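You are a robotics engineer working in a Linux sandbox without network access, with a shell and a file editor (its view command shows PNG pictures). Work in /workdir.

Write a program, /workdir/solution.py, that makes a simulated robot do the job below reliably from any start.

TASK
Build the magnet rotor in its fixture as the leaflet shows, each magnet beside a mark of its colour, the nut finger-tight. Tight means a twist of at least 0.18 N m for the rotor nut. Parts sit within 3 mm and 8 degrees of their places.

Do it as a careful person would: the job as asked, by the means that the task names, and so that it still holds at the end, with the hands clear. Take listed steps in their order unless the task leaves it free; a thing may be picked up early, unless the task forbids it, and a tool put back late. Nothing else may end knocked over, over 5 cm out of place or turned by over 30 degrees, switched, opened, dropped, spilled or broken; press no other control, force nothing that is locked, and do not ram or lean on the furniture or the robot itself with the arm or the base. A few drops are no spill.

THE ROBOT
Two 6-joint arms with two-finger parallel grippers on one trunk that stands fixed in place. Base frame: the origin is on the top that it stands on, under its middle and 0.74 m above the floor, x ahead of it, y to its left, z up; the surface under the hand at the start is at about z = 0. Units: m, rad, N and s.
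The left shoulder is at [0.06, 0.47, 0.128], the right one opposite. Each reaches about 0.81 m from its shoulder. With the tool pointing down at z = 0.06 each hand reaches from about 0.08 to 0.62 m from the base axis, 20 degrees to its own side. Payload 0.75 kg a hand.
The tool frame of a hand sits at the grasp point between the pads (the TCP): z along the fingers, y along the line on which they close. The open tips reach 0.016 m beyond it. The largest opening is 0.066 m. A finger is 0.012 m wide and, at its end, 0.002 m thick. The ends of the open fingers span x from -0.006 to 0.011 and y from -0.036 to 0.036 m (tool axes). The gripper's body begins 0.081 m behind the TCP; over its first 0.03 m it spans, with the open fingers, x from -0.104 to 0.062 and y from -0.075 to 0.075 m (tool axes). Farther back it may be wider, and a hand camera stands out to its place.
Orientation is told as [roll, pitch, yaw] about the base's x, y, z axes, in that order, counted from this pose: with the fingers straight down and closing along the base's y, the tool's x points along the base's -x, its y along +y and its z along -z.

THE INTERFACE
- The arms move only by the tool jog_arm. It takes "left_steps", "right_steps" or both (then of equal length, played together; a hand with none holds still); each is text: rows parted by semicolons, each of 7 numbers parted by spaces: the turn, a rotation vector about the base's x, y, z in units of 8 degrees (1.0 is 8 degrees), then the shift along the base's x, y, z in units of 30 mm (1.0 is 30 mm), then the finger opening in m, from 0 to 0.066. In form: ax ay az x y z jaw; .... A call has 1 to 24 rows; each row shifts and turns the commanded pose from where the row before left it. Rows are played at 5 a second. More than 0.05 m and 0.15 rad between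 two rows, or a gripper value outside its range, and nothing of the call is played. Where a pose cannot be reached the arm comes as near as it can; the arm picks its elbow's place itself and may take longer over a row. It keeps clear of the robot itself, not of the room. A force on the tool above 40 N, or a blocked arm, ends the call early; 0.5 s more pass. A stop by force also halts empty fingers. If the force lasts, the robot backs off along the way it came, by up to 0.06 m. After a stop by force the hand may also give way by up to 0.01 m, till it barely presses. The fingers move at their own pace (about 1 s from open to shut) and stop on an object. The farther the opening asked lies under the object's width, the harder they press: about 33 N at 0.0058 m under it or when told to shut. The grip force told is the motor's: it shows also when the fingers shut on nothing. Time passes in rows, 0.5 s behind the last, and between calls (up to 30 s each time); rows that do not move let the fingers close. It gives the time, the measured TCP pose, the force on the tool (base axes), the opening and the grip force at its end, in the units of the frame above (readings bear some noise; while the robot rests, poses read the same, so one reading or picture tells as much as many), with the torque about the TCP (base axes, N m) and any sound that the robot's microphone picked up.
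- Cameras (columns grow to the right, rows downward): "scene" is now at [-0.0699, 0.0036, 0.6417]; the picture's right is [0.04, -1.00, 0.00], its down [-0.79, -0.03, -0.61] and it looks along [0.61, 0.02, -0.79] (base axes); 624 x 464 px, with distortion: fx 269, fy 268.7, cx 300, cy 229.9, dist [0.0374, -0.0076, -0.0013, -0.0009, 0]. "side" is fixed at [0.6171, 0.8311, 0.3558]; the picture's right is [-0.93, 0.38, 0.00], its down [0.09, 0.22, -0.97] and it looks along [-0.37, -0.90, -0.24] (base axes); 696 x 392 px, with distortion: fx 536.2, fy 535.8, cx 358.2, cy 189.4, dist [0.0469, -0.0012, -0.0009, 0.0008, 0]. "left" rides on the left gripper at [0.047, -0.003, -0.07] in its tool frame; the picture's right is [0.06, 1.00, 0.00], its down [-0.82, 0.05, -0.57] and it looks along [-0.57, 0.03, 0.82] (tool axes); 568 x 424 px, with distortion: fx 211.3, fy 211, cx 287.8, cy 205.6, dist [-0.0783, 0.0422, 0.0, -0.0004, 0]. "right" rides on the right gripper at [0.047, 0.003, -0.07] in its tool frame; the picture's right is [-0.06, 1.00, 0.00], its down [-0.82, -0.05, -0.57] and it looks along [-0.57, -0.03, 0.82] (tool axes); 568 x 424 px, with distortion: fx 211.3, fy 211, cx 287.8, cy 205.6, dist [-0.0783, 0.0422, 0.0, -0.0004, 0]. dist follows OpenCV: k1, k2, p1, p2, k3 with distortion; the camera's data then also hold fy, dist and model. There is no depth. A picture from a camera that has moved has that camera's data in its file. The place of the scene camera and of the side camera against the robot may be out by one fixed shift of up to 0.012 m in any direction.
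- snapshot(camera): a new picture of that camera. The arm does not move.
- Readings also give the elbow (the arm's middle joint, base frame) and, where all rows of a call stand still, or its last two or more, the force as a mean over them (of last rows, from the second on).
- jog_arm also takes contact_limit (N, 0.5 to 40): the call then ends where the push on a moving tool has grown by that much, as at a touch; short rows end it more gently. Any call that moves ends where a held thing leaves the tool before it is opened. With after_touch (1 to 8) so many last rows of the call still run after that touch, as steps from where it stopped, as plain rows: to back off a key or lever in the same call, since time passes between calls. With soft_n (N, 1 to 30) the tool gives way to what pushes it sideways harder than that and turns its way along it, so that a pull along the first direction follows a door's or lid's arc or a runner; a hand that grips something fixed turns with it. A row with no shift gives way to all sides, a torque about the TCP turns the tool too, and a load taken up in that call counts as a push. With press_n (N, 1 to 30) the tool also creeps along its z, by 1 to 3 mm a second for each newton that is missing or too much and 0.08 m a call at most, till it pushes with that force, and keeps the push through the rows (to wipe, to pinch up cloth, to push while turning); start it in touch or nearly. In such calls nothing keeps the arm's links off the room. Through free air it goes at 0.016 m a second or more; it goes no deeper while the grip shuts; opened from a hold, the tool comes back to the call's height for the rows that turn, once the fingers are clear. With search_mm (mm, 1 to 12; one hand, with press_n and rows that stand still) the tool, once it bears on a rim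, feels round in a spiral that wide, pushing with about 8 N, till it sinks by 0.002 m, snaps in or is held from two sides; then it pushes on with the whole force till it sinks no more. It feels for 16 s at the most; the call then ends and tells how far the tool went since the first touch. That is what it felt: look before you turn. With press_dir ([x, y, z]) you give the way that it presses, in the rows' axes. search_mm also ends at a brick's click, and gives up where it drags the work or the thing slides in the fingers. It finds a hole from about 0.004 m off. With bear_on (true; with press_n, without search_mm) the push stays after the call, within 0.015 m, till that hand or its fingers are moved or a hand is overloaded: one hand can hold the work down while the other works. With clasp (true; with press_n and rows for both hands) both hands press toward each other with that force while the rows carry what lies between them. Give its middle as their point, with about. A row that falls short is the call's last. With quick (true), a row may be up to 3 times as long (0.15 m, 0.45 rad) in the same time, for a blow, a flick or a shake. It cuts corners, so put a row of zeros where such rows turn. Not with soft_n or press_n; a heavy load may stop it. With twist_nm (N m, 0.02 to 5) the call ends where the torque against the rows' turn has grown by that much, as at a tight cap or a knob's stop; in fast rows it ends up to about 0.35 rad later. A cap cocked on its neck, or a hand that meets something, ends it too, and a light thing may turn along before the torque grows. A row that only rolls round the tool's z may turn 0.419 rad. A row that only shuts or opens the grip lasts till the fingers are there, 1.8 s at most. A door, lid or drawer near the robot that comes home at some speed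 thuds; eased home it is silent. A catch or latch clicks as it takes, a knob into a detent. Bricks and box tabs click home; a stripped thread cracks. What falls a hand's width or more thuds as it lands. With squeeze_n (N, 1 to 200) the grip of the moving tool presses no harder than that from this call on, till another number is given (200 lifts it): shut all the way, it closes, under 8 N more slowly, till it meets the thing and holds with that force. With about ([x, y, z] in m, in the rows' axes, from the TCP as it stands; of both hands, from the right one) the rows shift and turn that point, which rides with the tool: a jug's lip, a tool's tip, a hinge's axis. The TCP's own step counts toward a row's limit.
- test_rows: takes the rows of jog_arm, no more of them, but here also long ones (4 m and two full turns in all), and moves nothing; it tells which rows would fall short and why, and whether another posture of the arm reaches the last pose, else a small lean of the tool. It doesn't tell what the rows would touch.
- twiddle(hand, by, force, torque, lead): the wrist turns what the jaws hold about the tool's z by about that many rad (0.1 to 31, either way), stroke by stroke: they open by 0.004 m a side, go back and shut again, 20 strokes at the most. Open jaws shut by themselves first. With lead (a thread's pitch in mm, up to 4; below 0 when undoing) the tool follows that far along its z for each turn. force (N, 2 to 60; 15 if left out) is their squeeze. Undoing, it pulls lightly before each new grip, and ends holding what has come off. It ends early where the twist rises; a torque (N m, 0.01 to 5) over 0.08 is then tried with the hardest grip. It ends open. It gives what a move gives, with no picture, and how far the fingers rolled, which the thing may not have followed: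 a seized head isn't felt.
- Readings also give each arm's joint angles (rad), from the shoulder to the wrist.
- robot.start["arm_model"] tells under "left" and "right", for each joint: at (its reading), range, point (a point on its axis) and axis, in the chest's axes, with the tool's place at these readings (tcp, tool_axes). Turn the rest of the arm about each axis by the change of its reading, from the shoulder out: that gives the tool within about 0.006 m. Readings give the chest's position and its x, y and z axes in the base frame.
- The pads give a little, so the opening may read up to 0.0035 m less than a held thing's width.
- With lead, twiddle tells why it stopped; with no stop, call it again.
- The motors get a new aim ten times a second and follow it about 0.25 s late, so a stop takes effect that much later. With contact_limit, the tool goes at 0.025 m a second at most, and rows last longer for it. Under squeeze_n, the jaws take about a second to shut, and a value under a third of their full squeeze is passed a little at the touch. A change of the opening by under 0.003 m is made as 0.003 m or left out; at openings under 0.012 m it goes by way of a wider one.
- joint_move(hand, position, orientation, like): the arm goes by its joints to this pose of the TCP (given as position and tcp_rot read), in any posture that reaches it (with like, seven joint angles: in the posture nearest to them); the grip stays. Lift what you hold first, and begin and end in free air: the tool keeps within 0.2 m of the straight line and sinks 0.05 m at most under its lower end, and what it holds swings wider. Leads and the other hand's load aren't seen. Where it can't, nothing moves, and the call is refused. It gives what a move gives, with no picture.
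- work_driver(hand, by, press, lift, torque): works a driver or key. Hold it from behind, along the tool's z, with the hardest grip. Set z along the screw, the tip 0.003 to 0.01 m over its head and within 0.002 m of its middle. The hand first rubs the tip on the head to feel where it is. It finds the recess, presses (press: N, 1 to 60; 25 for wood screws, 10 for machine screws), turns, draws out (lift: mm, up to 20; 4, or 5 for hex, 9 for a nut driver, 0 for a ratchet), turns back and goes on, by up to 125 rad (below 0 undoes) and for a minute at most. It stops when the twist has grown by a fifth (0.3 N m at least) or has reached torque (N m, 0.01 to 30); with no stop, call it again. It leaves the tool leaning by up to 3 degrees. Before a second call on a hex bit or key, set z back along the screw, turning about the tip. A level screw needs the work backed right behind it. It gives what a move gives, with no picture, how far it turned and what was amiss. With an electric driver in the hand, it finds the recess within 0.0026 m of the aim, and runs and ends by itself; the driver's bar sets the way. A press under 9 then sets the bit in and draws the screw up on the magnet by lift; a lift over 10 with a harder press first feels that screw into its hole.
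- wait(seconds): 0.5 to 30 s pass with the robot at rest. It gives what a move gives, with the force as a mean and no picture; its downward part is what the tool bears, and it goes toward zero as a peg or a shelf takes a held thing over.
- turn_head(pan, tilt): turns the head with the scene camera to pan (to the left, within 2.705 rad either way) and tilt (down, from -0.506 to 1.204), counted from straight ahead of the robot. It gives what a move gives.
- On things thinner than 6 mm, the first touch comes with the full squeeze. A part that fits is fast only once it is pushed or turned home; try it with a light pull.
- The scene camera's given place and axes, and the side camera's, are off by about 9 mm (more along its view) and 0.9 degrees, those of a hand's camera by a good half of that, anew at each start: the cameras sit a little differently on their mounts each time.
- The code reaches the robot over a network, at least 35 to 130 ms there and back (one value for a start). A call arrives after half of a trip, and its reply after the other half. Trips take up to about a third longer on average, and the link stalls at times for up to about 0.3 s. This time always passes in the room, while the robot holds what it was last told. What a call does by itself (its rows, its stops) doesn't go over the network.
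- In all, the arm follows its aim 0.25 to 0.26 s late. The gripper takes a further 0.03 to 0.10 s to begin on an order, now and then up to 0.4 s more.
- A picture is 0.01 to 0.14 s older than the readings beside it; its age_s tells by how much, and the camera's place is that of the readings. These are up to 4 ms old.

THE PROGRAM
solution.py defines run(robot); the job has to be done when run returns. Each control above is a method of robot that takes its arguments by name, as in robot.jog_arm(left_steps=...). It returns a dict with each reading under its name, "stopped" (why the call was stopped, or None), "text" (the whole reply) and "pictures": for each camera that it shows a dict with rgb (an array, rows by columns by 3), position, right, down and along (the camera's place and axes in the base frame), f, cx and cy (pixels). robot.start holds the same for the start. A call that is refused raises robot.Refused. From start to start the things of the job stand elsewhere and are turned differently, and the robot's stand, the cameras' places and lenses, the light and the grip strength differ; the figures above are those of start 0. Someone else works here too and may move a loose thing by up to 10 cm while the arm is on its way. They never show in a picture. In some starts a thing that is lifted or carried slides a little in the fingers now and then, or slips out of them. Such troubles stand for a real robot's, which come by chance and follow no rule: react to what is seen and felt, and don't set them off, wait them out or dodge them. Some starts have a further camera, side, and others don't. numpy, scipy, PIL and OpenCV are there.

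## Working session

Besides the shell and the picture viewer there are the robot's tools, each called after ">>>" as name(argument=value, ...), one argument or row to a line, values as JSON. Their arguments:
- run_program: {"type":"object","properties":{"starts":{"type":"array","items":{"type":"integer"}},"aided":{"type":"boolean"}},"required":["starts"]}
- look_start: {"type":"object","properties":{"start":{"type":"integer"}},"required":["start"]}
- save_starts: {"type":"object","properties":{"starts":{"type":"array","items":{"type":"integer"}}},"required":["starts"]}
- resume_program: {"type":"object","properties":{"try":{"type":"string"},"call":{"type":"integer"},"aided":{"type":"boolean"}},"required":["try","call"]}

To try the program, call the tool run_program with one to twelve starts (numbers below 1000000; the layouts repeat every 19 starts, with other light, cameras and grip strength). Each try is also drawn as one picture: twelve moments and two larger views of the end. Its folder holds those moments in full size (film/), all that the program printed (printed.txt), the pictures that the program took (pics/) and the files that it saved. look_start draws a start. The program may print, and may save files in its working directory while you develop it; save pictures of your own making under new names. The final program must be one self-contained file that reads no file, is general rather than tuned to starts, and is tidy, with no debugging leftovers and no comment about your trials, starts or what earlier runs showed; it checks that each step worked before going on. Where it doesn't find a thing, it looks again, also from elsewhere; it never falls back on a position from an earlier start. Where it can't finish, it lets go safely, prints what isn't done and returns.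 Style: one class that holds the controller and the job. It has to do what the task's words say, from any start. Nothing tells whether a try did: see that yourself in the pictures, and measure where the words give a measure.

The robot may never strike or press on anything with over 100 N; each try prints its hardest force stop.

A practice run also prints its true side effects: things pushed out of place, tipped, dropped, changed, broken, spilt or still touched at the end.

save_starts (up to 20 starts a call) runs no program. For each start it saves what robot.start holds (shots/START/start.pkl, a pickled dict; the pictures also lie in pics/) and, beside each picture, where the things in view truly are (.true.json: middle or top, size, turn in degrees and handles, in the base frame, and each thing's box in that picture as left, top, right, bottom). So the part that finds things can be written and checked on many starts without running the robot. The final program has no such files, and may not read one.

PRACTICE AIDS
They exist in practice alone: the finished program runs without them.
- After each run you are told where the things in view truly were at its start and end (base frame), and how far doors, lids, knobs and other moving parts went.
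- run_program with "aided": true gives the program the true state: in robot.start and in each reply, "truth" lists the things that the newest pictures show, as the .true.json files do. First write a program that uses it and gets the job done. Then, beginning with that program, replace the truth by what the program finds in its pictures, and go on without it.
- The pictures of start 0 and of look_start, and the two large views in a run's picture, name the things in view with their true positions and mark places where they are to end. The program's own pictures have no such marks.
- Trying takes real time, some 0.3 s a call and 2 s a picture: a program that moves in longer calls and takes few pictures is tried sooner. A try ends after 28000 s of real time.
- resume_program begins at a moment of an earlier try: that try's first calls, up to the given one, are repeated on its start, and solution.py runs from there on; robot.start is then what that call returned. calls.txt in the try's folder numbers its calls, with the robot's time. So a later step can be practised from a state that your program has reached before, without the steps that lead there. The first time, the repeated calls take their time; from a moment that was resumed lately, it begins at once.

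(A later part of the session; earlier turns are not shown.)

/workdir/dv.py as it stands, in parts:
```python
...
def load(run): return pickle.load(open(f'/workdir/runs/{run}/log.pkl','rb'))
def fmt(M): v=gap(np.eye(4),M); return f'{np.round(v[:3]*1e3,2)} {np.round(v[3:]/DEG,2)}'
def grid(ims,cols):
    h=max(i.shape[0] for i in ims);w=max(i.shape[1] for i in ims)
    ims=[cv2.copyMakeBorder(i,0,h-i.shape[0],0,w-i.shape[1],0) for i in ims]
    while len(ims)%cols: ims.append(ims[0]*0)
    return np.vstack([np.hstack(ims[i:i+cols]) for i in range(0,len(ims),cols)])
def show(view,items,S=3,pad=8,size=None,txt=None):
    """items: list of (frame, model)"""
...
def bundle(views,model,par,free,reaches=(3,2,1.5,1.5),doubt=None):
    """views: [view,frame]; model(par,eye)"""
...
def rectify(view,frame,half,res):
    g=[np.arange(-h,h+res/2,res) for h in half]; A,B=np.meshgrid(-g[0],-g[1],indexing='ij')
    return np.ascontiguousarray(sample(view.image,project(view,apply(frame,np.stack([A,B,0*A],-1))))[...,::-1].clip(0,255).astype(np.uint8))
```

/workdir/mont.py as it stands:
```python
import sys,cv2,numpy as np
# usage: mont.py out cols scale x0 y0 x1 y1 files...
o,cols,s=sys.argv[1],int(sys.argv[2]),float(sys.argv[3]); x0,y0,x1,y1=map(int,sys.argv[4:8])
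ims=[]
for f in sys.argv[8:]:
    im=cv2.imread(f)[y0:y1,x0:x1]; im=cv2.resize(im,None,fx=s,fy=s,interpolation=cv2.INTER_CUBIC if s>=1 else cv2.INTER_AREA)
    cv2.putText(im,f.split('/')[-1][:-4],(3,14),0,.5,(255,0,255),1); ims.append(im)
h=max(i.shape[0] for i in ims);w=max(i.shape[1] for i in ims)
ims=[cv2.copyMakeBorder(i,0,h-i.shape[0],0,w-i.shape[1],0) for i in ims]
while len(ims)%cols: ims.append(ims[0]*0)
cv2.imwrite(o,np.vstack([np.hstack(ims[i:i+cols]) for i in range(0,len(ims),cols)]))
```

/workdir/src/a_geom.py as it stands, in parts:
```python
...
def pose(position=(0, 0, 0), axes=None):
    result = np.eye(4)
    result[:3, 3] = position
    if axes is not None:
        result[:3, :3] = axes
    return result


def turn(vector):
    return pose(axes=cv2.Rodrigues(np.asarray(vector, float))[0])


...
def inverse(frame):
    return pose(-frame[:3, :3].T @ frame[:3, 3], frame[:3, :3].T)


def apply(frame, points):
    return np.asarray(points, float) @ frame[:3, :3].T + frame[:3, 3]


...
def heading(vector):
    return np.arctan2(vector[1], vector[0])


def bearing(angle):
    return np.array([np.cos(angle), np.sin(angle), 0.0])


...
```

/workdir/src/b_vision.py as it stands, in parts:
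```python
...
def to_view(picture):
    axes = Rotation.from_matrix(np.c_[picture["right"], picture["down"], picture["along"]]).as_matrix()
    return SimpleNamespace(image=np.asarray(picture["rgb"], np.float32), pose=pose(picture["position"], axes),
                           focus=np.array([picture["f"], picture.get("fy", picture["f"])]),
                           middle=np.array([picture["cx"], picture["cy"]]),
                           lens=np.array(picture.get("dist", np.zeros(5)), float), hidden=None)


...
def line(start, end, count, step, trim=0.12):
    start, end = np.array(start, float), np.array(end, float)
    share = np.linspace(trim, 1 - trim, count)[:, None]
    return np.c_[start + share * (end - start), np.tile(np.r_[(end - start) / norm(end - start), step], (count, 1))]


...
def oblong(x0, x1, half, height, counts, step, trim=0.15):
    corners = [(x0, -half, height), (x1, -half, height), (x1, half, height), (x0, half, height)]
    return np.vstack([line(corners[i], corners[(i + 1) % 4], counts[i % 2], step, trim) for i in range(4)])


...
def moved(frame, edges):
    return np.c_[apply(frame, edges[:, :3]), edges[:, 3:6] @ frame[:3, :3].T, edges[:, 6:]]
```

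View /workdir/v/a.png

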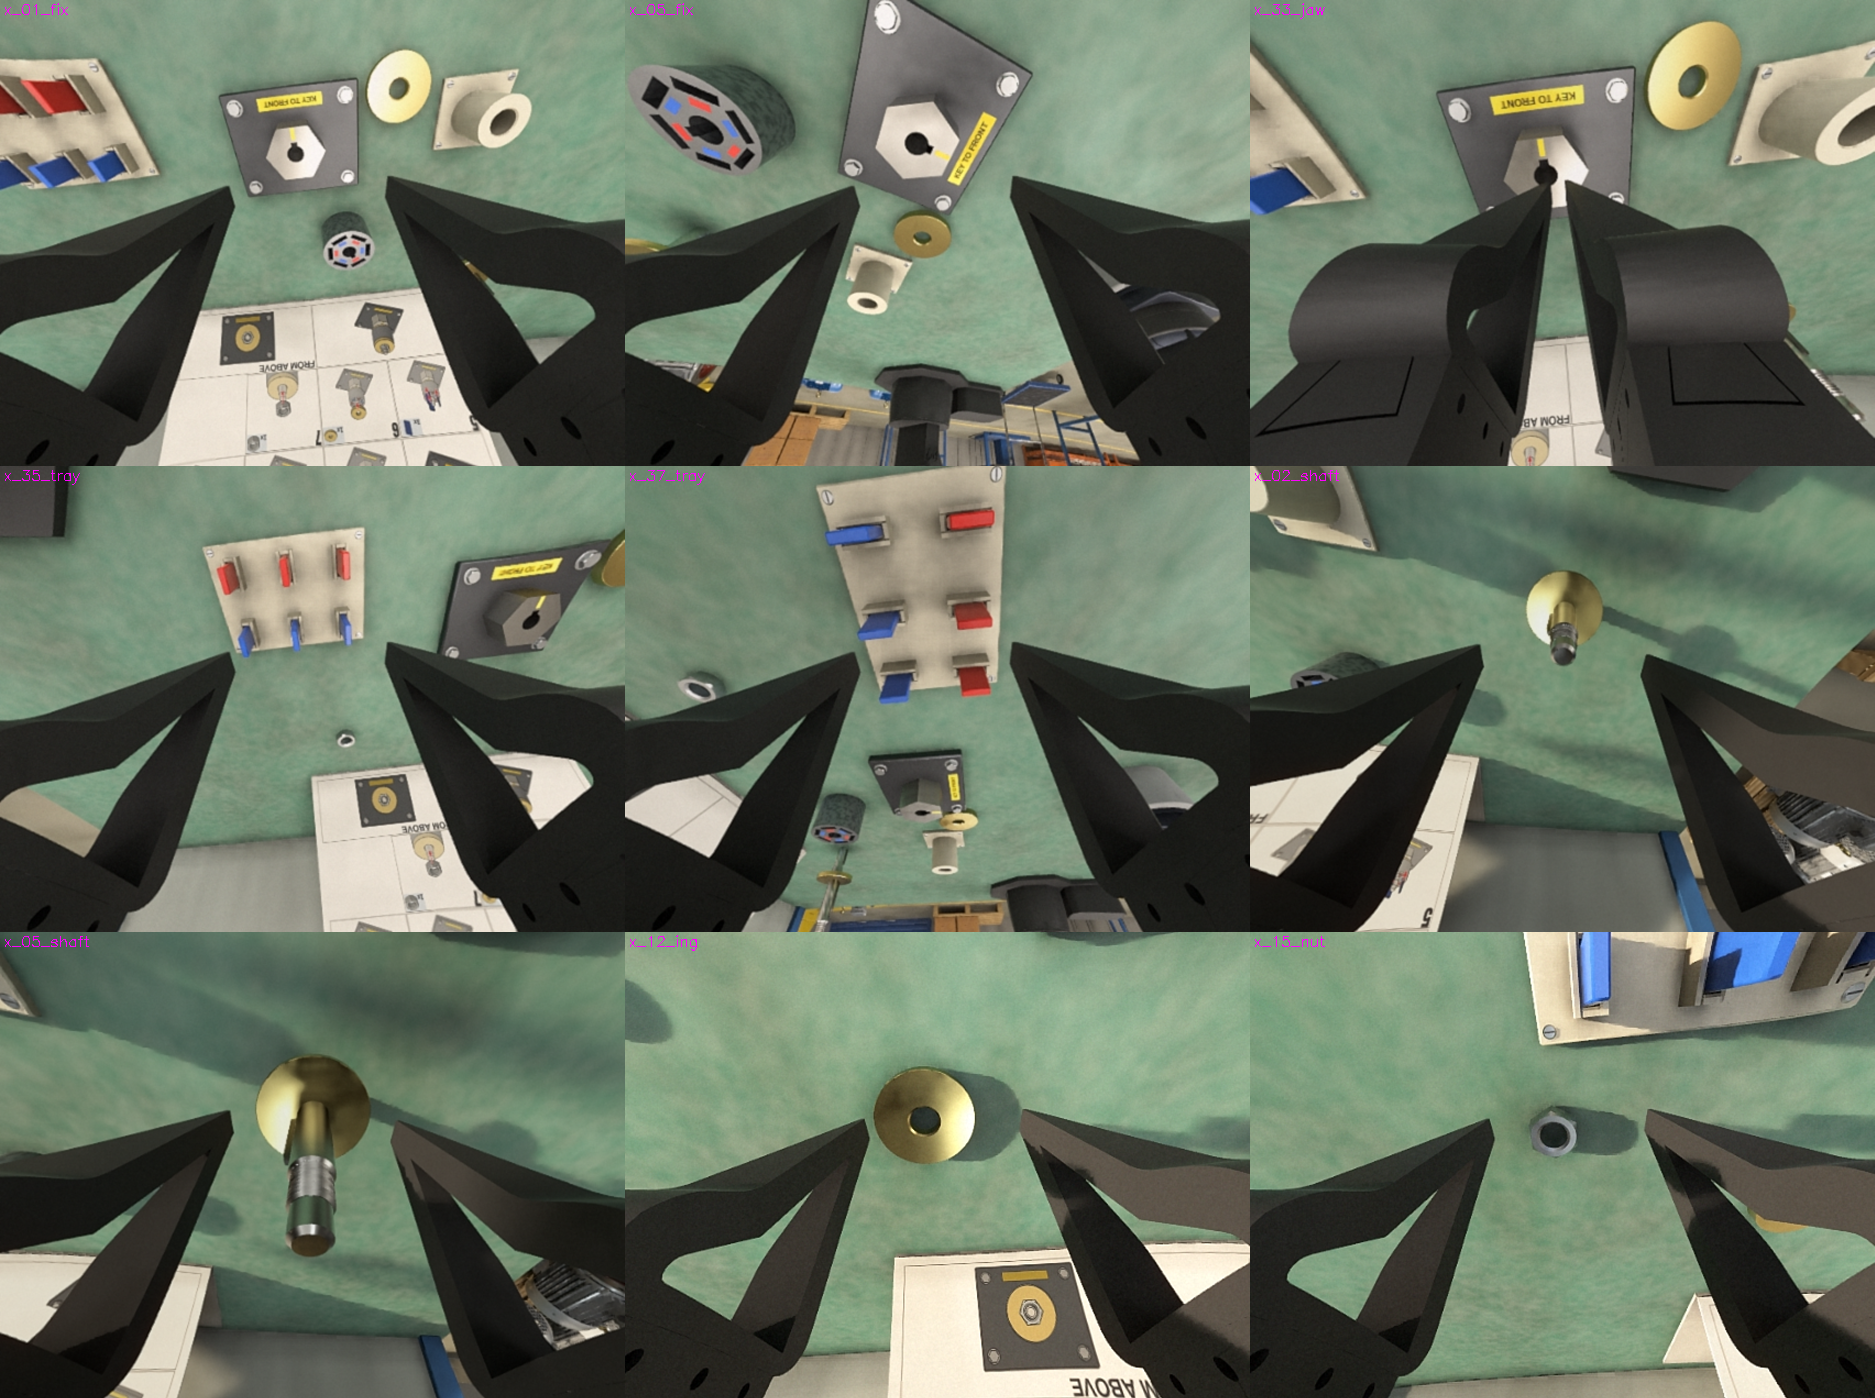

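```bash
cd /workdir && cat b4.py b2.py; python - <<'E'
from dv import *
B=pickle.load(open('b1.pkl','rb')); print(type(B), len(B)); 
print([type(b) for b in B][:3]) if isinstance(B,(list,tuple)) else print(list(B)[:5])
E
python mont.py v/a.png 3 2.6 170 20 410 220 runs/005_start11/x_0{3,5,9}_fix.png runs/005_start30/x_0{3,7}_fix.png runs/005_start30/x_41_fix.png
```

```text
from geo import *
def fing(p,w):
    out=[]
    for s in (-1,1):
        A=np.array([p['xa'],s*(w/2+p['ya']),p['za']]); B=np.array([p['xb'],s*(w/2+p['ya']),p['zb']])
        out+=[seg(A,B,8,.2),seg(B,[p['xb2'],s*(w/2+p['yb2']),-.02],14,.06),seg([p['xa'],s*(w/2+p['yc1']),p['za']],[p['xc2'],s*(w/2+p['yc2']),-.005],14,.08)]
    return np.concatenate(out)
if __name__=='__main__':
  par=dict(xa=.006,xb=-.0048,ya=0.,za=.016,zb=.016,xb2=-.007,yb2=.001,yc1=.0015,xc2=.0085,yc2=.012)
  V=[]
  for s in range(19):
    d=pickle.load(open(f'shots/{s}/start.pkl','rb'))
    for h in('left','right'): V.append((s,h,d,d['pictures'][h]))
  for s,r in ((11,'005_start11'),(30,'005_start30')):
    L=load(r)
    for i in (28,29,30,31,32): V.append((100+s,'right',L[i][3],L[i][2]['pictures']['right']))
  views=[];ws=[];nom=[]
  for s,h,rd,p in V:
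    c=Cam(p); c.img=255*(c.img/255)**.5; Tt=T(rpy(*rd[h+'_tcp_rot']),rd[h+'_position']); w=rd[h+'_width']
    M0=inv(c.T)@Tt; E=fing(par,w); best=None
    M=coarse(c,M0,E,22); M=T(M0[:3,:3],M[:3,3])
    for rng in (6,4,3,2):
        q,n,ok=search(c,M,E,rng,4)
        r=least_squares(lambda v:((c.px(ap(M@T(p=v),E[ok,:3]))-q[ok])*n[ok]).sum(1),np.zeros(3),loss='cauchy',f_scale=rng/4,x_scale=.001); M=M@T(p=r.x)
    views.append([c,M]); ws.append(w); nom.append(M0)
  from scipy.optimize._numdiff import approx_derivative
  keys=list(par); ids=sorted(set((v[0],v[1]) for v in V)); gi=[ids.index((v[0],v[1])) for v in V]
  x=np.zeros(len(keys)+6*len(ids))
  for j,g in enumerate(gi): x[len(keys)+6*g:][:3]=lg(inv(nom[j])@views[j][1])[:3]
  def un(x): return {k:par[k]+x[i] for i,k in enumerate(keys)},[ nom[j]@inv(T(p=-inv(nom[j])[:3,3]))@ex(x[len(keys)+6*g:][:6])@T(p=-inv(nom[j])[:3,3]) for j,g in enumerate(gi)]
  for rng in (4,3,2,1.5):
    p,Ms=un(x); obs=[search(v[0],M,fing(p,w),rng,4) for v,M,w in zip(views,Ms,ws)]
    def f(x):
        p,Ms=un(x)
        return np.concatenate([((v[0].px(ap(M,fing(p,w)[ok,:3]))-q[ok])*n[ok]).sum(1) for v,M,w,(q,n,ok) in zip(views,Ms,ws,obs)])
    pr=np.r_[np.full(len(keys),.3/.003),np.tile([.3/.003]*3+[.3/.006]*3,len(ids))]
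    for it in range(2):
        r=f(x); J=approx_derivative(f,x,method='2-point',abs_step=1e-6); w=1/(1+(r/(rng/5))**2)
        x-=np.linalg.solve(J.T@(J*w[:,None])+np.diag(pr**2),J.T@(w*r)+pr**2*x)
    print(np.median(abs(r)),{k:round(v*1e3,2) for k,v in un(x)[0].items()})
  X=x[len(keys):].reshape(-1,6); np.set_printoptions(suppress=True,linewidth=200)
  print((X[:,:3]*1e3).mean(0).round(2),(X[:,:3]*1e3).std(0).round(2),np.degrees(X[:,3:]).mean(0).round(2),np.degrees(X[:,3:]).std(0).round(2))
  print((X[:,:3]*1e3).T.round(1)); print(np.degrees(X[:,3:]).T.round(1))
  p,Ms=un(x); cv2.imwrite('v/a.png',grid([draw(views[j][0],Ms[j],fing(p,ws[j])[:,:3],S=2)[250:650,250:900] for j in (0,5,14,22,40,42)],3))
from geo import *
def coremodel(p,eye):
    out=[circ(p['R'],p['h'],n=48)]
    for k in range(6):
        out.append(rotz(box(p['s0'],p['s1'],-p['sw'],p['sw'],p['h'],3,7),k*np.pi/3))
        out.append(rotz(box(p['m0'],p['m1'],-p['mw'],p['mw'],p['h'],2,3,.25),k*np.pi/3))
    out.append(circ(p['r'],p['h'],n=16,a0=-2.3,a1=2.5))
    out.append(seg((p['kx'],-.0015,p['h']),(p['kx'],.0015,p['h']),2))
    out+= [seg((-.008,s*p['kw'],p['h']),(-.0088,s*p['kw'],p['h']),2) for s in (-1,1)]
    return np.concatenate(out)
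if __name__=='__main__':
  par=dict(R=.029,h=.04,s0=.0185,s1=.024,sw=.0095,m0=.012,m1=.0165,mw=.0047,r=.0075,kx=-.0105,kw=.0026)
  meta,ps,fp=pickle.load(open('b1.pkl','rb')); views=[]; FM=[]
  Ls={r:load(r) for r in ('005_start11','005_start30')}
  for m,(Tc,M) in zip(meta,ps):
    if m[1] not in (3,4,6,7,10,11,12,13,14,40,41,43,45,46): continue
    c=Cam(Ls[m[0]][m[1]][2]['pictures'][m[3]])
    Mc=M@ex([.126,.043,0,0,0,np.radians(120-90+180)])
    E=coremodel(par,None); u=c.px(ap(Mc,E[:,:3]))
    if u.min()<0 or u[:,0].max()>568 or u[:,1].max()>200: continue
    Mc=coarse(c,Mc,E,8); Mc,q,_=fit(c,Mc,E,(3,2,2)); 
    if q>.6: views.append([c,Mc]); FM.append(M)
  for i in (2,3):
    tag,h,o,rd=load('004_start3')[i]; c=Cam(o['pictures'][h]); Mc=inv(c.T)@ex([.345,.145,0,0,0,np.radians(-2+90)])
    Mc=coarse(c,Mc,E,36); Mc,q,_=fit(c,Mc,E,(6,4,3,2,2)); print(q); views.append([c,Mc])
  bundle(views,coremodel,par,['s0','s1','sw','m0','m1','mw','r','kx','kw'],(2,2,1.5,1.5))
  for v,M in zip(views,FM): print(fmt(inv(M)@v[1]@T(p=(0,0,.04))))
  # tray rectified
  ims=[]
  for r in Ls:
    for i in (34,35,36):
      tag,h,o,rd=Ls[r][i]; c=Cam(o['pictures'][h]); M=inv(c.T)@T(p=(.225,-.26,0))
      E=rect(-.05,.05,-.07,.07,.004); M=coarse(c,M,E,36); M,q,_=fit(c,M,E,(12,10,8,6,4,3,2)); print(q,fmt(c.T@M))
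      im=c.plane(M@T(p=(0,0,.004)),.084,.0003)[...,::-1].copy()
      for k in np.arange(-8,9)*100/3+280: k=int(round(k)); cv2.line(im,(k,276),(k,284),(255,0,255)); cv2.line(im,(276,k),(284,k),(255,0,255))
      ims.append(im)
  cv2.imwrite('v/a.png',grid(ims,3))
<class 'tuple'> 3
[<class 'list'>, <class 'list'>, <class 'dict'>]
```

View /workdir/v/a.png

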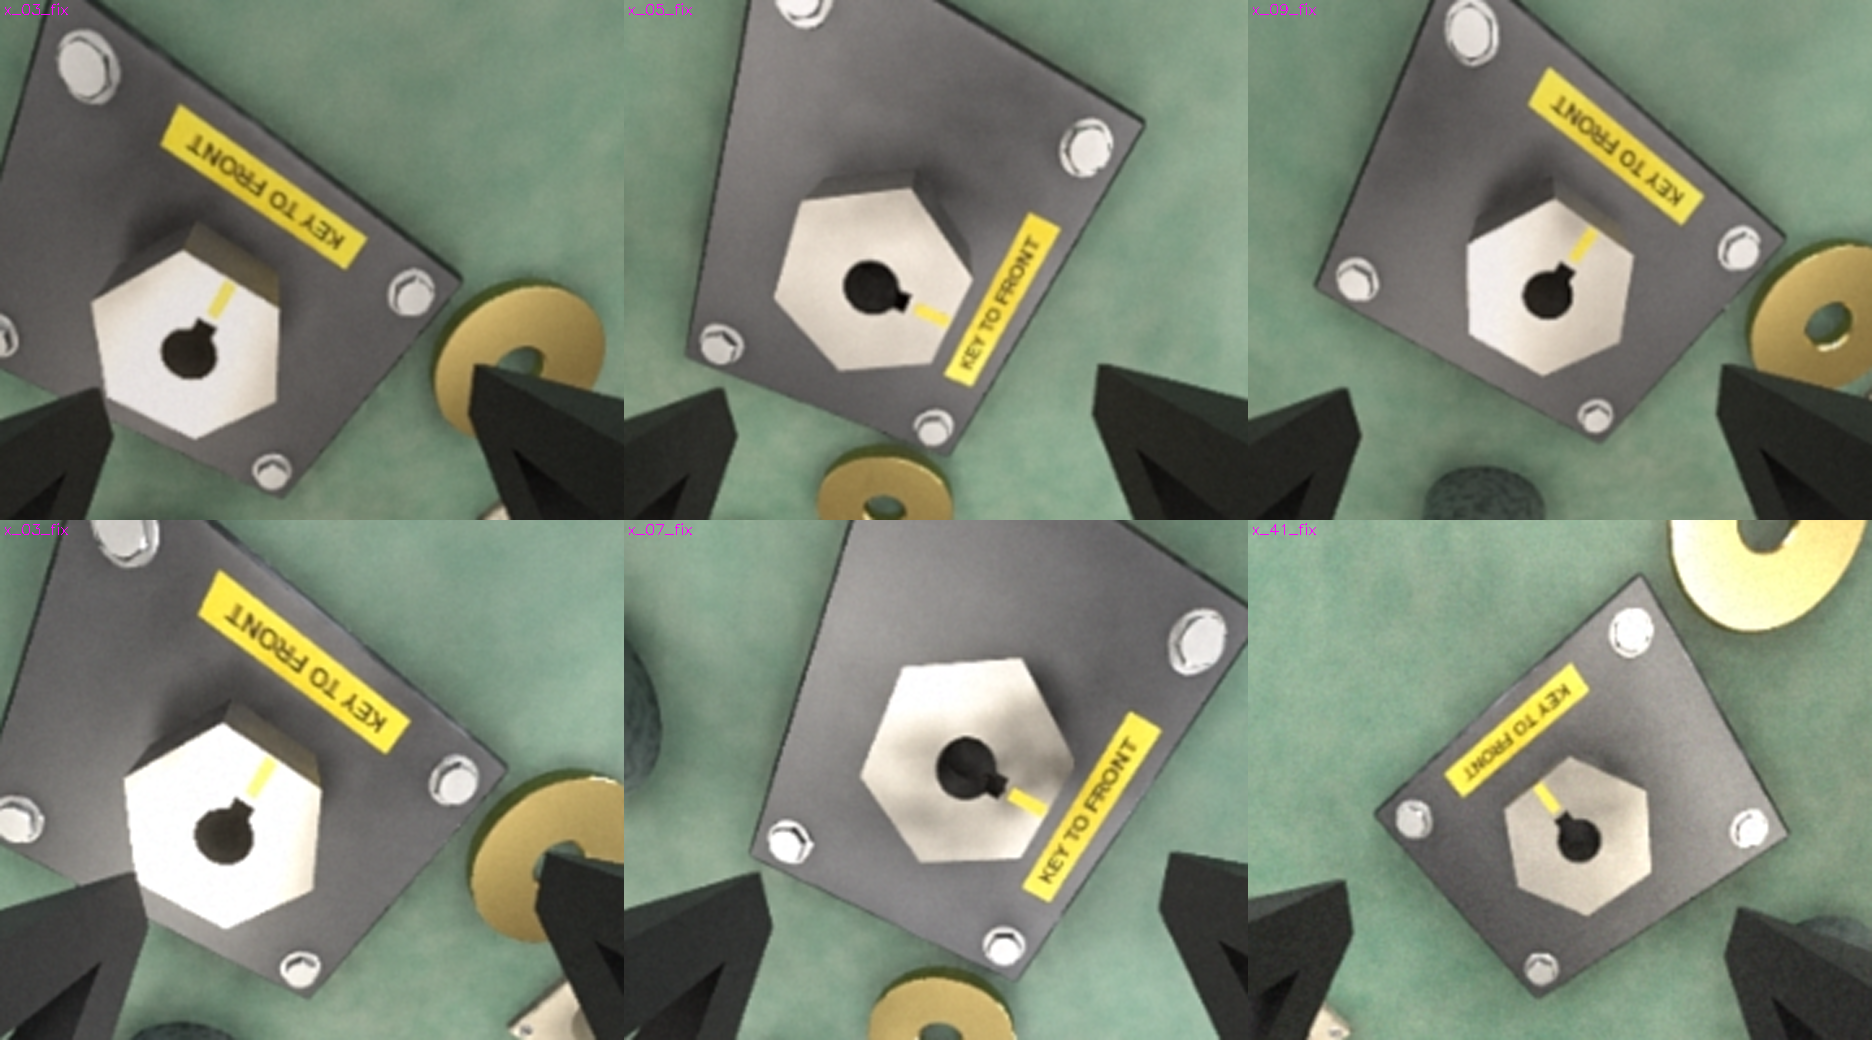

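```bash
cd /workdir && cat > b6.py <<'E'
from dv import *
def fixm(p,eye):
    out=[]
    for k in range(4):
        d,w=(p['D'],p['W']) if k%2==0 else (p['W'],p['D'])
        z=p['z0'] if eye@bearing(k*np.pi/2)>d else p['zt']
        out.append(moved(turn(k*np.pi/2*Z),line((d,-w,z),(d,w,z),18,TO_TABLE,.08)))
    out.append(oblong(p['lx0'],p['lx1'],p['ly'],p['zl'],(3,16),FROM_YELLOW))
    for k in range(6): out.append(moved(turn(k*np.pi/3*Z),line((p['af'],-.0125,p['h']),(p['af'],.0125,p['h']),8,TO_DARK)))
    out.append(arc(p['r'],p['h'],16,TO_BRIGHT,-2.4,2.4))
    out.append(oblong(p['sx0'],p['sx1'],p['sw'],p['h'],(4,1),FROM_YELLOW,.25))
    return np.vstack(out)
meta,ps,fp=pickle.load(open('b1.pkl','rb')); print(fp)
par=dict(D=.05,W=.06,z0=0.,zt=.006,lx0=-.0433,lx1=-.0329,ly=.0285,zl=.008,af=.0224,h=.0373,r=.00705,sx0=-.0215,sx1=-.0115,sw=.0017)
Ls={r:load(r) for r in ('005_start11','005_start30')}
views=[];ms=[]
for m,(Tc,M) in zip(meta,ps):
    if 17<=m[1]<=33: continue
    v=to_view(Ls[m[0]][m[1]][2]['pictures'][m[3]]); g=v.pose@M
    g,q=fit(v,lambda e:fixm(par,e),g,[.01]*3+[.05]*3)
    views.append([v,g]); ms.append(m)
par['zl']=.008
bundle(views,fixm,par,[k for k in par if k not in('D','zl')],(3,2,2,1.5,1.5))
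for (v,g),m in zip(views,ms):
    g2,q=fit(v,lambda e:fixm(par,e),g,[.01]*3+[.05]*3); print(m[0][-2:],m[1],round(q,2),fmt(g2))
pickle.dump((ms,[g for v,g in views],par),open('b6.pkl','wb'))
cv2.imwrite('v/a.png',grid([show(v,[(g,lambda e:fixm(par,e))],size=620) for v,g in views[2::9][:6]],3))
E
python b6.py
```

```text
{'D': np.float64(0.050245227324996436), 'W': 0.06, 'z0': np.float64(0.00012909761324440746), 'zt': np.float64(0.007508801353541634), 'zl': 0.008, 'lx0': np.float64(-0.04329920121632116), 'lx1': np.float64(-0.0329397241963822), 'ly': np.float64(0.028512897939479073), 'af': np.float64(0.022381147972228826), 'h': np.float64(0.03726516545075588), 'r': np.float64(0.007046172263146751), 'kx': np.float64(-0.010145702887038791), 'kw': np.float64(0.0026455351043055664)}
med 0.108 {'D': 50.0, 'W': 59.74, 'z0': -0.39, 'zt': 7.26, 'lx0': -43.11, 'lx1': -32.79, 'ly': 28.39, 'zl': 8.0, 'af': 22.31, 'h': 36.77, 'r': 7.0, 'sx0': -22.26, 'sx1': -12.06, 'sw': 1.59}
11 0 0.98 [265.76 -70.16  -2.89] [-4.23  0.62  2.24]
11 1 0.9 [267.26 -66.4   -2.4 ] [-3.97  0.43  2.21]
11 2 0.93 [269.57 -64.65  -1.38] [-3.21 -0.31  2.26]
11 3 0.97 [269.28 -62.23  -2.66] [-3.32  0.52  2.36]
11 4 0.98 [267.98 -57.96  -3.87] [-1.38  0.62  2.51]
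11 5 1.0 [265.37 -58.07  -3.79] [-1.75  1.41  2.21]
11 6 0.99 [269.84 -59.19  -2.15] [-1.49  0.56  2.19]
11 7 0.95 [269.22 -62.35  -2.17] [-2.71  0.24  2.28]
11 8 0.98 [268.48 -65.84  -3.6 ] [-2.15  0.59  2.23]
11 9 0.97 [265.91 -68.36  -1.69] [-4.06  0.97  2.23]
11 10 0.96 [262.1  -67.03  -2.27] [-3.73  1.58  2.37]
11 11 0.99 [261.94 -63.26  -0.78] [-2.73  1.    2.08]
11 12 0.96 [261.18 -62.65  -2.86] [-3.19  1.94  1.87]
11 13 0.98 [259.88 -64.02  -4.27] [-3.37  1.95  2.29]
11 14 0.97 [261.5  -66.31  -4.07] [-3.78  1.34  2.54]
11 15 0.98 [266.05 -68.4   -2.25] [-4.02  0.53  2.3 ]
11 16 0.96 [265.71 -67.03  -2.21] [-3.92  0.79  2.25]
11 38 0.99 [264.45 -57.81  -3.27] [-2.16 -0.18  1.65]
11 39 0.9 [264.05 -55.35  -2.99] [-0.5  -0.56  1.94]
11 40 0.99 [262.45 -60.49  -1.45] [-0.93 -0.38  1.75]
11 41 0.95 [259.53 -59.56  -1.73] [-1.   -0.19  1.67]
11 42 0.98 [255.9  -60.39  -1.48] [-0.98 -0.15  1.79]
11 43 0.97 [259.32 -62.94  -3.93] [-1.9   0.49  1.61]
11 44 0.95 [264.06 -57.27  -3.52] [-1.87 -0.09  1.7 ]
11 45 0.96 [262.45 -52.04  -2.56] [-1.31 -0.13  1.58]
11 46 0.96 [259.05 -50.8   -2.11] [-1.11 -0.4   1.76]
30 0 0.99 [257.65 -57.87   1.59] [-2.96  1.21  1.75]
30 1 0.91 [259.08 -56.     2.06] [-2.69  0.84  1.98]
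30 2 0.97 [256.26 -61.63   1.77] [-2.98  1.08  1.9 ]
30 3 0.98 [256.93 -67.58   1.29] [-2.02  1.7   2.35]
30 4 0.92 [262.82 -71.27   0.37] [-3.19  1.41  2.13]
30 5 1.0 [270.07 -71.56   3.97] [-3.48  0.59  1.79]
30 6 0.97 [264.03 -72.18   2.71] [-3.64  1.24  1.86]
30 7 0.96 [256.84 -67.42   1.4 ] [-1.83  1.76  2.13]
30 8 0.96 [254.77 -62.05   0.33] [-1.57  1.54  2.03]
30 9 0.96 [258.01 -56.56   2.44] [-2.78  1.18  1.86]
30 10 0.98 [263.47 -53.02   1.99] [-2.52  1.16  1.86]
30 11 0.98 [271.1  -53.76   4.01] [-2.2   0.    1.73]
30 12 0.97 [274.42 -56.62   4.14] [-2.12  0.01  1.83]
30 13 0.99 [270.31 -55.05   1.55] [-2.96  0.66  1.82]
30 14 0.99 [262.78 -53.1    1.88] [-2.76  0.76  2.01]
30 15 0.98 [257.95 -56.89   1.92] [-2.92  1.01  1.85]
30 16 0.95 [258.12 -55.88   2.22] [-2.62  1.19  2.03]
30 38 0.98 [259.09 -60.29   1.26] [-2.09 -0.48  1.33]
30 39 0.94 [259.3  -59.41   1.11] [-1.87 -0.63  1.31]
30 40 0.96 [257.06 -58.98   1.03] [-2.1   0.05  1.43]
30 41 0.89 [256.08 -54.65   1.85] [-1.72  0.18  1.59]
30 42 0.97 [255.95 -54.57   0.05] [-1.79  1.19  1.35]
30 43 0.99 [255.57 -57.08   0.54] [-2.16  0.57  1.27]
30 44 0.97 [259.2  -59.93   1.29] [-1.83 -0.31  1.31]
30 45 0.91 [260.12 -58.     1.11] [-1.1  -0.43  1.23]
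30 46 0.86 [260.48 -55.96   1.12] [-0.46  0.28  1.61]
```

View /workdir/v/a.png

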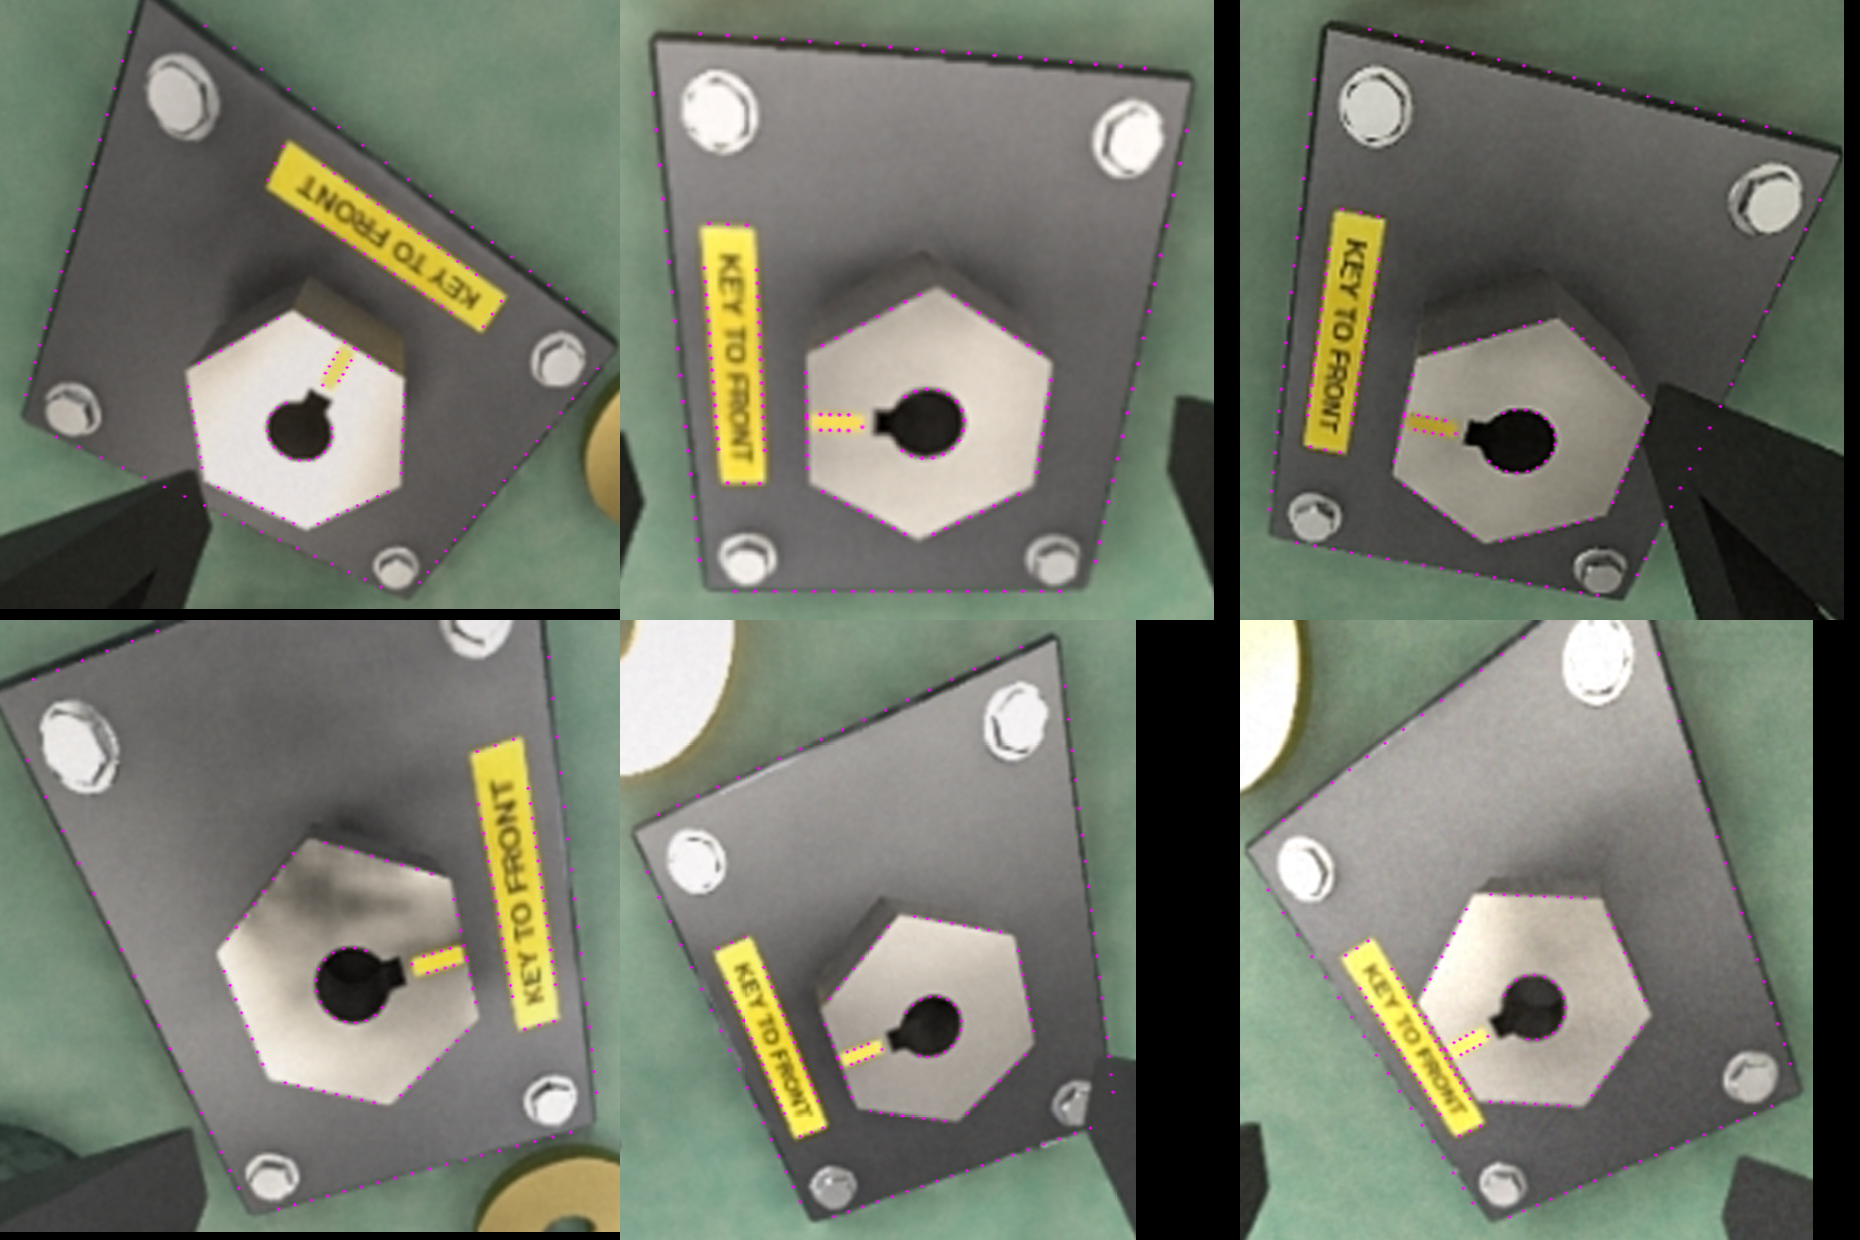

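```bash
cd /workdir && cat > b7.py <<'E'
from dv import *
def fixm(p,eye,mode):
    out=[]
    for k in range(4):
        d,w=(p['D'],p['W']) if k%2==0 else (p['W'],p['D'])
        near=eye@bearing(k*np.pi/2)>d+mode[1]
        if mode[0]==0 or near and mode[0]==1: continue
        out.append(moved(turn(k*np.pi/2*Z),line((d,-w,p['z0'] if near else p['zt']),(d,w,p['z0'] if near else p['zt']),18,TO_TABLE,.08)))
    out.append(oblong(p['lx0'],p['lx1'],p['ly'],p['zl'],(3,16),FROM_YELLOW))
    for k in range(6): out.append(moved(turn(k*np.pi/3*Z),line((p['af'],-.0125,p['h']),(p['af'],.0125,p['h']),8,TO_DARK)))
    out.append(arc(p['r'],p['h'],16,TO_BRIGHT,-2.4,2.4))
    out.append(oblong(p['sx0'],p['sx1'],p['sw'],p['h'],(4,1),FROM_YELLOW,.25))
    return np.vstack(out)
ms,gs,par=pickle.load(open('b6.pkl','rb'))
Ls={r:load(r) for r in ('005_start11','005_start30')}
V=[to_view(Ls[m[0]][m[1]][2]['pictures'][m[3]]) for m in ms]
res=[]
for mode in ((0,0),(1,0),(1,-.04),(2,0)):
    views=[[v,g] for v,g in zip(V,gs)]; p=dict(par)
    bundle(views,lambda p,e:fixm(p,e,mode),p,[k for k in par if k not in('af','zl')],(2,1.5,1.5))
    res.append([gap(np.eye(4),g)[3:]/DEG for v,g in views])
for i,m in enumerate(ms): print(m[0][-2:],m[1],*[np.round(r[i],1) for r in res], round(heading(-V[i].pose[:3,1])/DEG))
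E
python b7.py
```

```text
med 0.06 {'D': 50.0, 'W': 59.74, 'z0': -0.39, 'zt': 7.26, 'lx0': -43.43, 'lx1': -33.13, 'ly': 28.32, 'zl': 8.0, 'af': 22.31, 'h': 35.88, 'r': 7.01, 'sx0': -22.25, 'sx1': -12.04, 'sw': 1.59}
med 0.104 {'D': 49.94, 'W': 59.66, 'z0': -0.39, 'zt': 7.4, 'lx0': -43.08, 'lx1': -32.77, 'ly': 28.35, 'zl': 8.0, 'af': 22.31, 'h': 36.7, 'r': 7.0, 'sx0': -22.27, 'sx1': -12.06, 'sw': 1.59}
med 0.096 {'D': 49.61, 'W': 59.49, 'z0': -0.39, 'zt': 7.87, 'lx0': -43.1, 'lx1': -32.8, 'ly': 28.31, 'zl': 8.0, 'af': 22.31, 'h': 36.56, 'r': 7.0, 'sx0': -22.27, 'sx1': -12.06, 'sw': 1.59}
med 0.108 {'D': 49.97, 'W': 59.69, 'z0': -0.5, 'zt': 7.37, 'lx0': -43.09, 'lx1': -32.78, 'ly': 28.4, 'zl': 8.0, 'af': 22.31, 'h': 36.72, 'r': 7.0, 'sx0': -22.26, 'sx1': -12.06, 'sw': 1.59}
11 0 [-3.3  0.1  2.2] [-4.2  0.7  2.2] [-4.2  0.7  2.2] [-4.2  0.7  2.2] 176
11 1 [-3.2  0.3  2.3] [-4.   0.6  2.1] [-3.6  0.7  2.2] [-4.   0.5  2.2] 173
11 2 [-3.  -0.3  2.3] [-3.8  0.1  2.2] [-3.9  0.1  2.2] [-3.8 -0.   2.2] -144
11 3 [-2.5 -0.3  2.4] [-3.4  0.6  2.3] [-3.2  0.5  2.3] [-3.4  0.6  2.3] -106
11 4 [-2.1 -0.3  2.4] [-1.4  0.6  2.5] [-1.7  0.6  2.5] [-1.4  0.6  2.5] -63
11 5 [-1.7  0.2  2.3] [-1.8  1.4  2.2] [-2.3  1.2  2.4] [-1.8  1.4  2.2] -26
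11 6 [-2.4 -0.4  2.2] [-1.5  0.6  2.2] [-1.5  0.5  2.3] [-1.5  0.6  2.2] -60
11 7 [-2.6 -0.3  2.4] [-3.6  0.7  2.3] [-3.5  0.6  2.1] [-3.6  0.7  2.3] -105
11 8 [-3.1 -0.2  2.1] [-2.2  0.6  2.3] [-2.4  0.7  2.4] [-2.2  0.6  2.2] -143
11 9 [-3.2  0.6  2.2] [-4.   1.1  2.2] [-3.9  1.1  2.1] [-4.   1.   2.2] 178
11 10 [-2.8  0.8  2.5] [-3.7  1.7  2.4] [-3.4  1.4  2.4] [-3.7  1.6  2.4] 140
11 11 [-2.7  1.1  2.1] [-2.9  1.1  2.1] [-2.7  1.   2.2] [-2.7  1.   2.1] 93
11 12 [-2.3  0.9  2.1] [-3.2  1.9  2. ] [-2.9  1.9  1.8] [-3.2  1.9  1.9] 68
11 13 [-2.3  1.3  2.5] [-3.3  2.   2.3] [-3.1  2.   2.1] [-3.4  2.   2.3] 94
11 14 [-2.8  0.7  2.6] [-3.8  1.2  2.6] [-3.5  1.1  2.7] [-3.8  1.4  2.5] 135
11 15 [-3.1  0.2  2.4] [-4.   0.6  2.3] [-4.   0.6  2.3] [-4.   0.6  2.3] 177
11 16 [-3.2  0.5  2.3] [-3.9  0.9  2.2] [-3.9  0.9  2.2] [-3.9  0.8  2.2] 177
11 38 [-1.2 -0.6  1.9] [-2.2 -0.2  1.7] [-2.2 -0.2  1.7] [-2.2 -0.1  1.6] -177
11 39 [-0.4 -0.5  2. ] [-1.9 -0.3  1.7] [-1.9 -0.3  1.7] [-1.9 -0.3  1.7] -179
11 40 [-0.8 -0.1  1.8] [-1.9  0.6  1.7] [-1.9  0.7  1.3] [-1.9  0.5  1.7] 146
11 41 [-1.  -0.3  1.6] [-1.3  0.2  1.7] [-1.1  0.3  1.7] [-0.9 -0.2  1.7] 105
11 42 [-0.9 -0.2  1.7] [-1.4  0.8  1.8] [-1.4  0.5  1.7] [-1.5  0.8  1.8] 67
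11 43 [-1.1 -0.2  1.6] [-1.8  0.6  1.5] [-1.8  0.6  1.2] [-1.8  0.6  1.5] 103
11 44 [-0.8 -0.4  1.9] [-1.9  0.   1.7] [-1.9  0.   1.7] [-1.9 -0.   1.7] -179
11 45 [-1.2 -0.4  1.6] [-1.8  0.2  1.5] [-0.7  0.2  1.8] [-1.8  0.2  1.5] -140
11 46 [-1.3 -0.4  1.7] [-0.9 -0.2  1.7] [-1.1 -0.2  1.7] [-1.2 -0.4  1.8] -97
30 0 [-2.   0.5  2. ] [-3.   1.4  1.5] [-3.   1.3  1.5] [-3.   1.2  1.7] 176
30 1 [-2.   0.6  2.2] [-2.7  0.9  1.9] [-2.6  0.9  1.9] [-2.7  0.9  2. ] 173
30 2 [-2.3  0.6  2. ] [-3.   1.1  1.8] [-3.1  1.1  1.8] [-3.   1.1  1.9] -144
30 3 [-2.6  0.9  2.1] [-2.1  1.7  2.3] [-2.1  1.6  2.4] [-2.   1.7  2.3] -106
30 4 [-3.   0.4  2.1] [-2.3  1.4  2.1] [-2.8  1.3  2.2] [-2.2  1.4  2.1] -63
30 5 [-3.   0.2  1.8] [-2.8  1.4  1.8] [-2.8  1.4  1.7] [-2.8  1.4  1.8] -25
30 6 [-3.1  0.4  1.7] [-3.7  1.3  1.8] [-3.5  1.3  1.7] [-3.7  1.3  1.8] -60
30 7 [-2.7  0.9  2. ] [-1.9  1.8  2.1] [-2.2  1.8  2.3] [-1.8  1.8  2.1] -104
30 8 [-2.4  0.8  1.9] [-1.6  1.6  2. ] [-1.9  1.5  2.1] [-1.5  1.6  2. ] -143
30 9 [-2.   0.7  2. ] [-2.8  1.3  1.7] [-2.7  1.3  1.7] [-2.8  1.2  1.9] 178
30 10 [-1.8  0.5  2.1] [-2.5  1.2  1.9] [-2.3  1.1  1.8] [-2.5  1.2  1.9] 140
30 11 [-2.4  0.   1.8] [-2.1  0.1  1.7] [-2.4  0.2  1.9] [-2.1  0.   1.7] 93
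30 12 [-2.4 -0.1  1.8] [-2.1  0.   1.8] [-2.  -0.1  1.9] [-2.1  0.   1.8] 68
30 13 [-2.1 -0.2  2.1] [-2.9  0.7  1.8] [-2.9  0.6  1.7] [-2.9  0.7  1.8] 95
30 14 [-2.   0.   2.1] [-2.8  0.8  1.9] [-2.7  0.8  1.9] [-2.8  0.8  2. ] 135
30 15 [-2.3  0.4  1.9] [-2.9  1.1  1.7] [-2.9  1.1  1.7] [-2.9  1.1  1.9] 177
30 16 [-1.8  0.6  2.2] [-2.6  1.3  2. ] [-2.7  1.2  1.9] [-2.6  1.3  2. ] 177
30 38 [-0.9 -1.2  1.5] [-2.1 -0.5  1.2] [-2.1 -0.5  1.2] [-2.1 -0.4  1.3] -177
30 39 [-0.7 -1.3  1.6] [-1.9 -0.5  1.2] [-1.9 -0.5  1.2] [-1.9 -0.6  1.3] -179
30 40 [-1.2 -0.7  1.6] [-2.1  0.1  1.4] [-2.1  0.1  1.3] [-2.1  0.1  1.4] 146
30 41 [-1.4 -0.3  1.5] [-1.7  0.3  1.5] [-1.5  0.3  1.5] [-1.7  0.3  1.5] 105
30 42 [-1.4  0.2  1.4] [-1.8  1.2  1.3] [-1.7  0.9  1.4] [-1.8  1.2  1.3] 66
30 43 [-1.6 -0.3  1.4] [-2.1  0.6  1.3] [-2.   0.5  1.2] [-2.1  0.6  1.3] 103
30 44 [-1.2 -1.1  1.3] [-1.9 -0.3  1.2] [-1.9 -0.3  1.2] [-1.8 -0.3  1.3] -179
30 45 [-1.  -1.   1.1] [-1.3 -0.3  1.2] [-0.4 -0.4  1.4] [-1.3 -0.3  1.2] -140
30 46 [-0.8 -0.4  1.4] [-0.   0.4  1.7] [-0.4  0.3  1.7] [-0.   0.4  1.7] -97
```

```bash
cd /workdir && cat > b8.py <<'E'
exec(open('b7.py').read().split('res=[]')[0])
views=[[v,g] for v,g in zip(V,gs)]; p=dict(par)
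bundle(views,lambda p,e:fixm(p,e,(0,0)),p,[k for k in par if k not in('af','zl')],(2,1.5,1.5))
pickle.dump((ms,[g for v,g in views],p),open('b8.pkl','wb'))
ims=[]
for j in (0,1,2,4,8,11,17,26,27,29,33,43):
    v,g=views[j]; im=rectify(v,g@pose([0,0,.008]),(.058,.068),.0003)
    for x in (-.05,.05):
        for y in np.linspace(-.06,.06,9): cv2.circle(im,(int(round((.068-y)/.0003)),int(round((.058-x)/.0003))),1,(255,0,255),-1)
    for y in (-.06,.06):
        for x in np.linspace(-.05,.05,9): cv2.circle(im,(int(round((.068-y)/.0003)),int(round((.058-x)/.0003))),1,(255,0,255),-1)
    cv2.putText(im,str((apply(inverse(g),v.pose[:3,3])*1e3).round()),(100,60),0,.5,(0,255,255),1)
    ims.append(im)
cv2.imwrite('v/a.png',grid(ims,4))
E
python b8.py
```

```text
med 0.06 {'D': 50.0, 'W': 59.74, 'z0': -0.39, 'zt': 7.26, 'lx0': -43.43, 'lx1': -33.13, 'ly': 28.32, 'zl': 8.0, 'af': 22.31, 'h': 35.88, 'r': 7.01, 'sx0': -22.25, 'sx1': -12.04, 'sw': 1.59}
```

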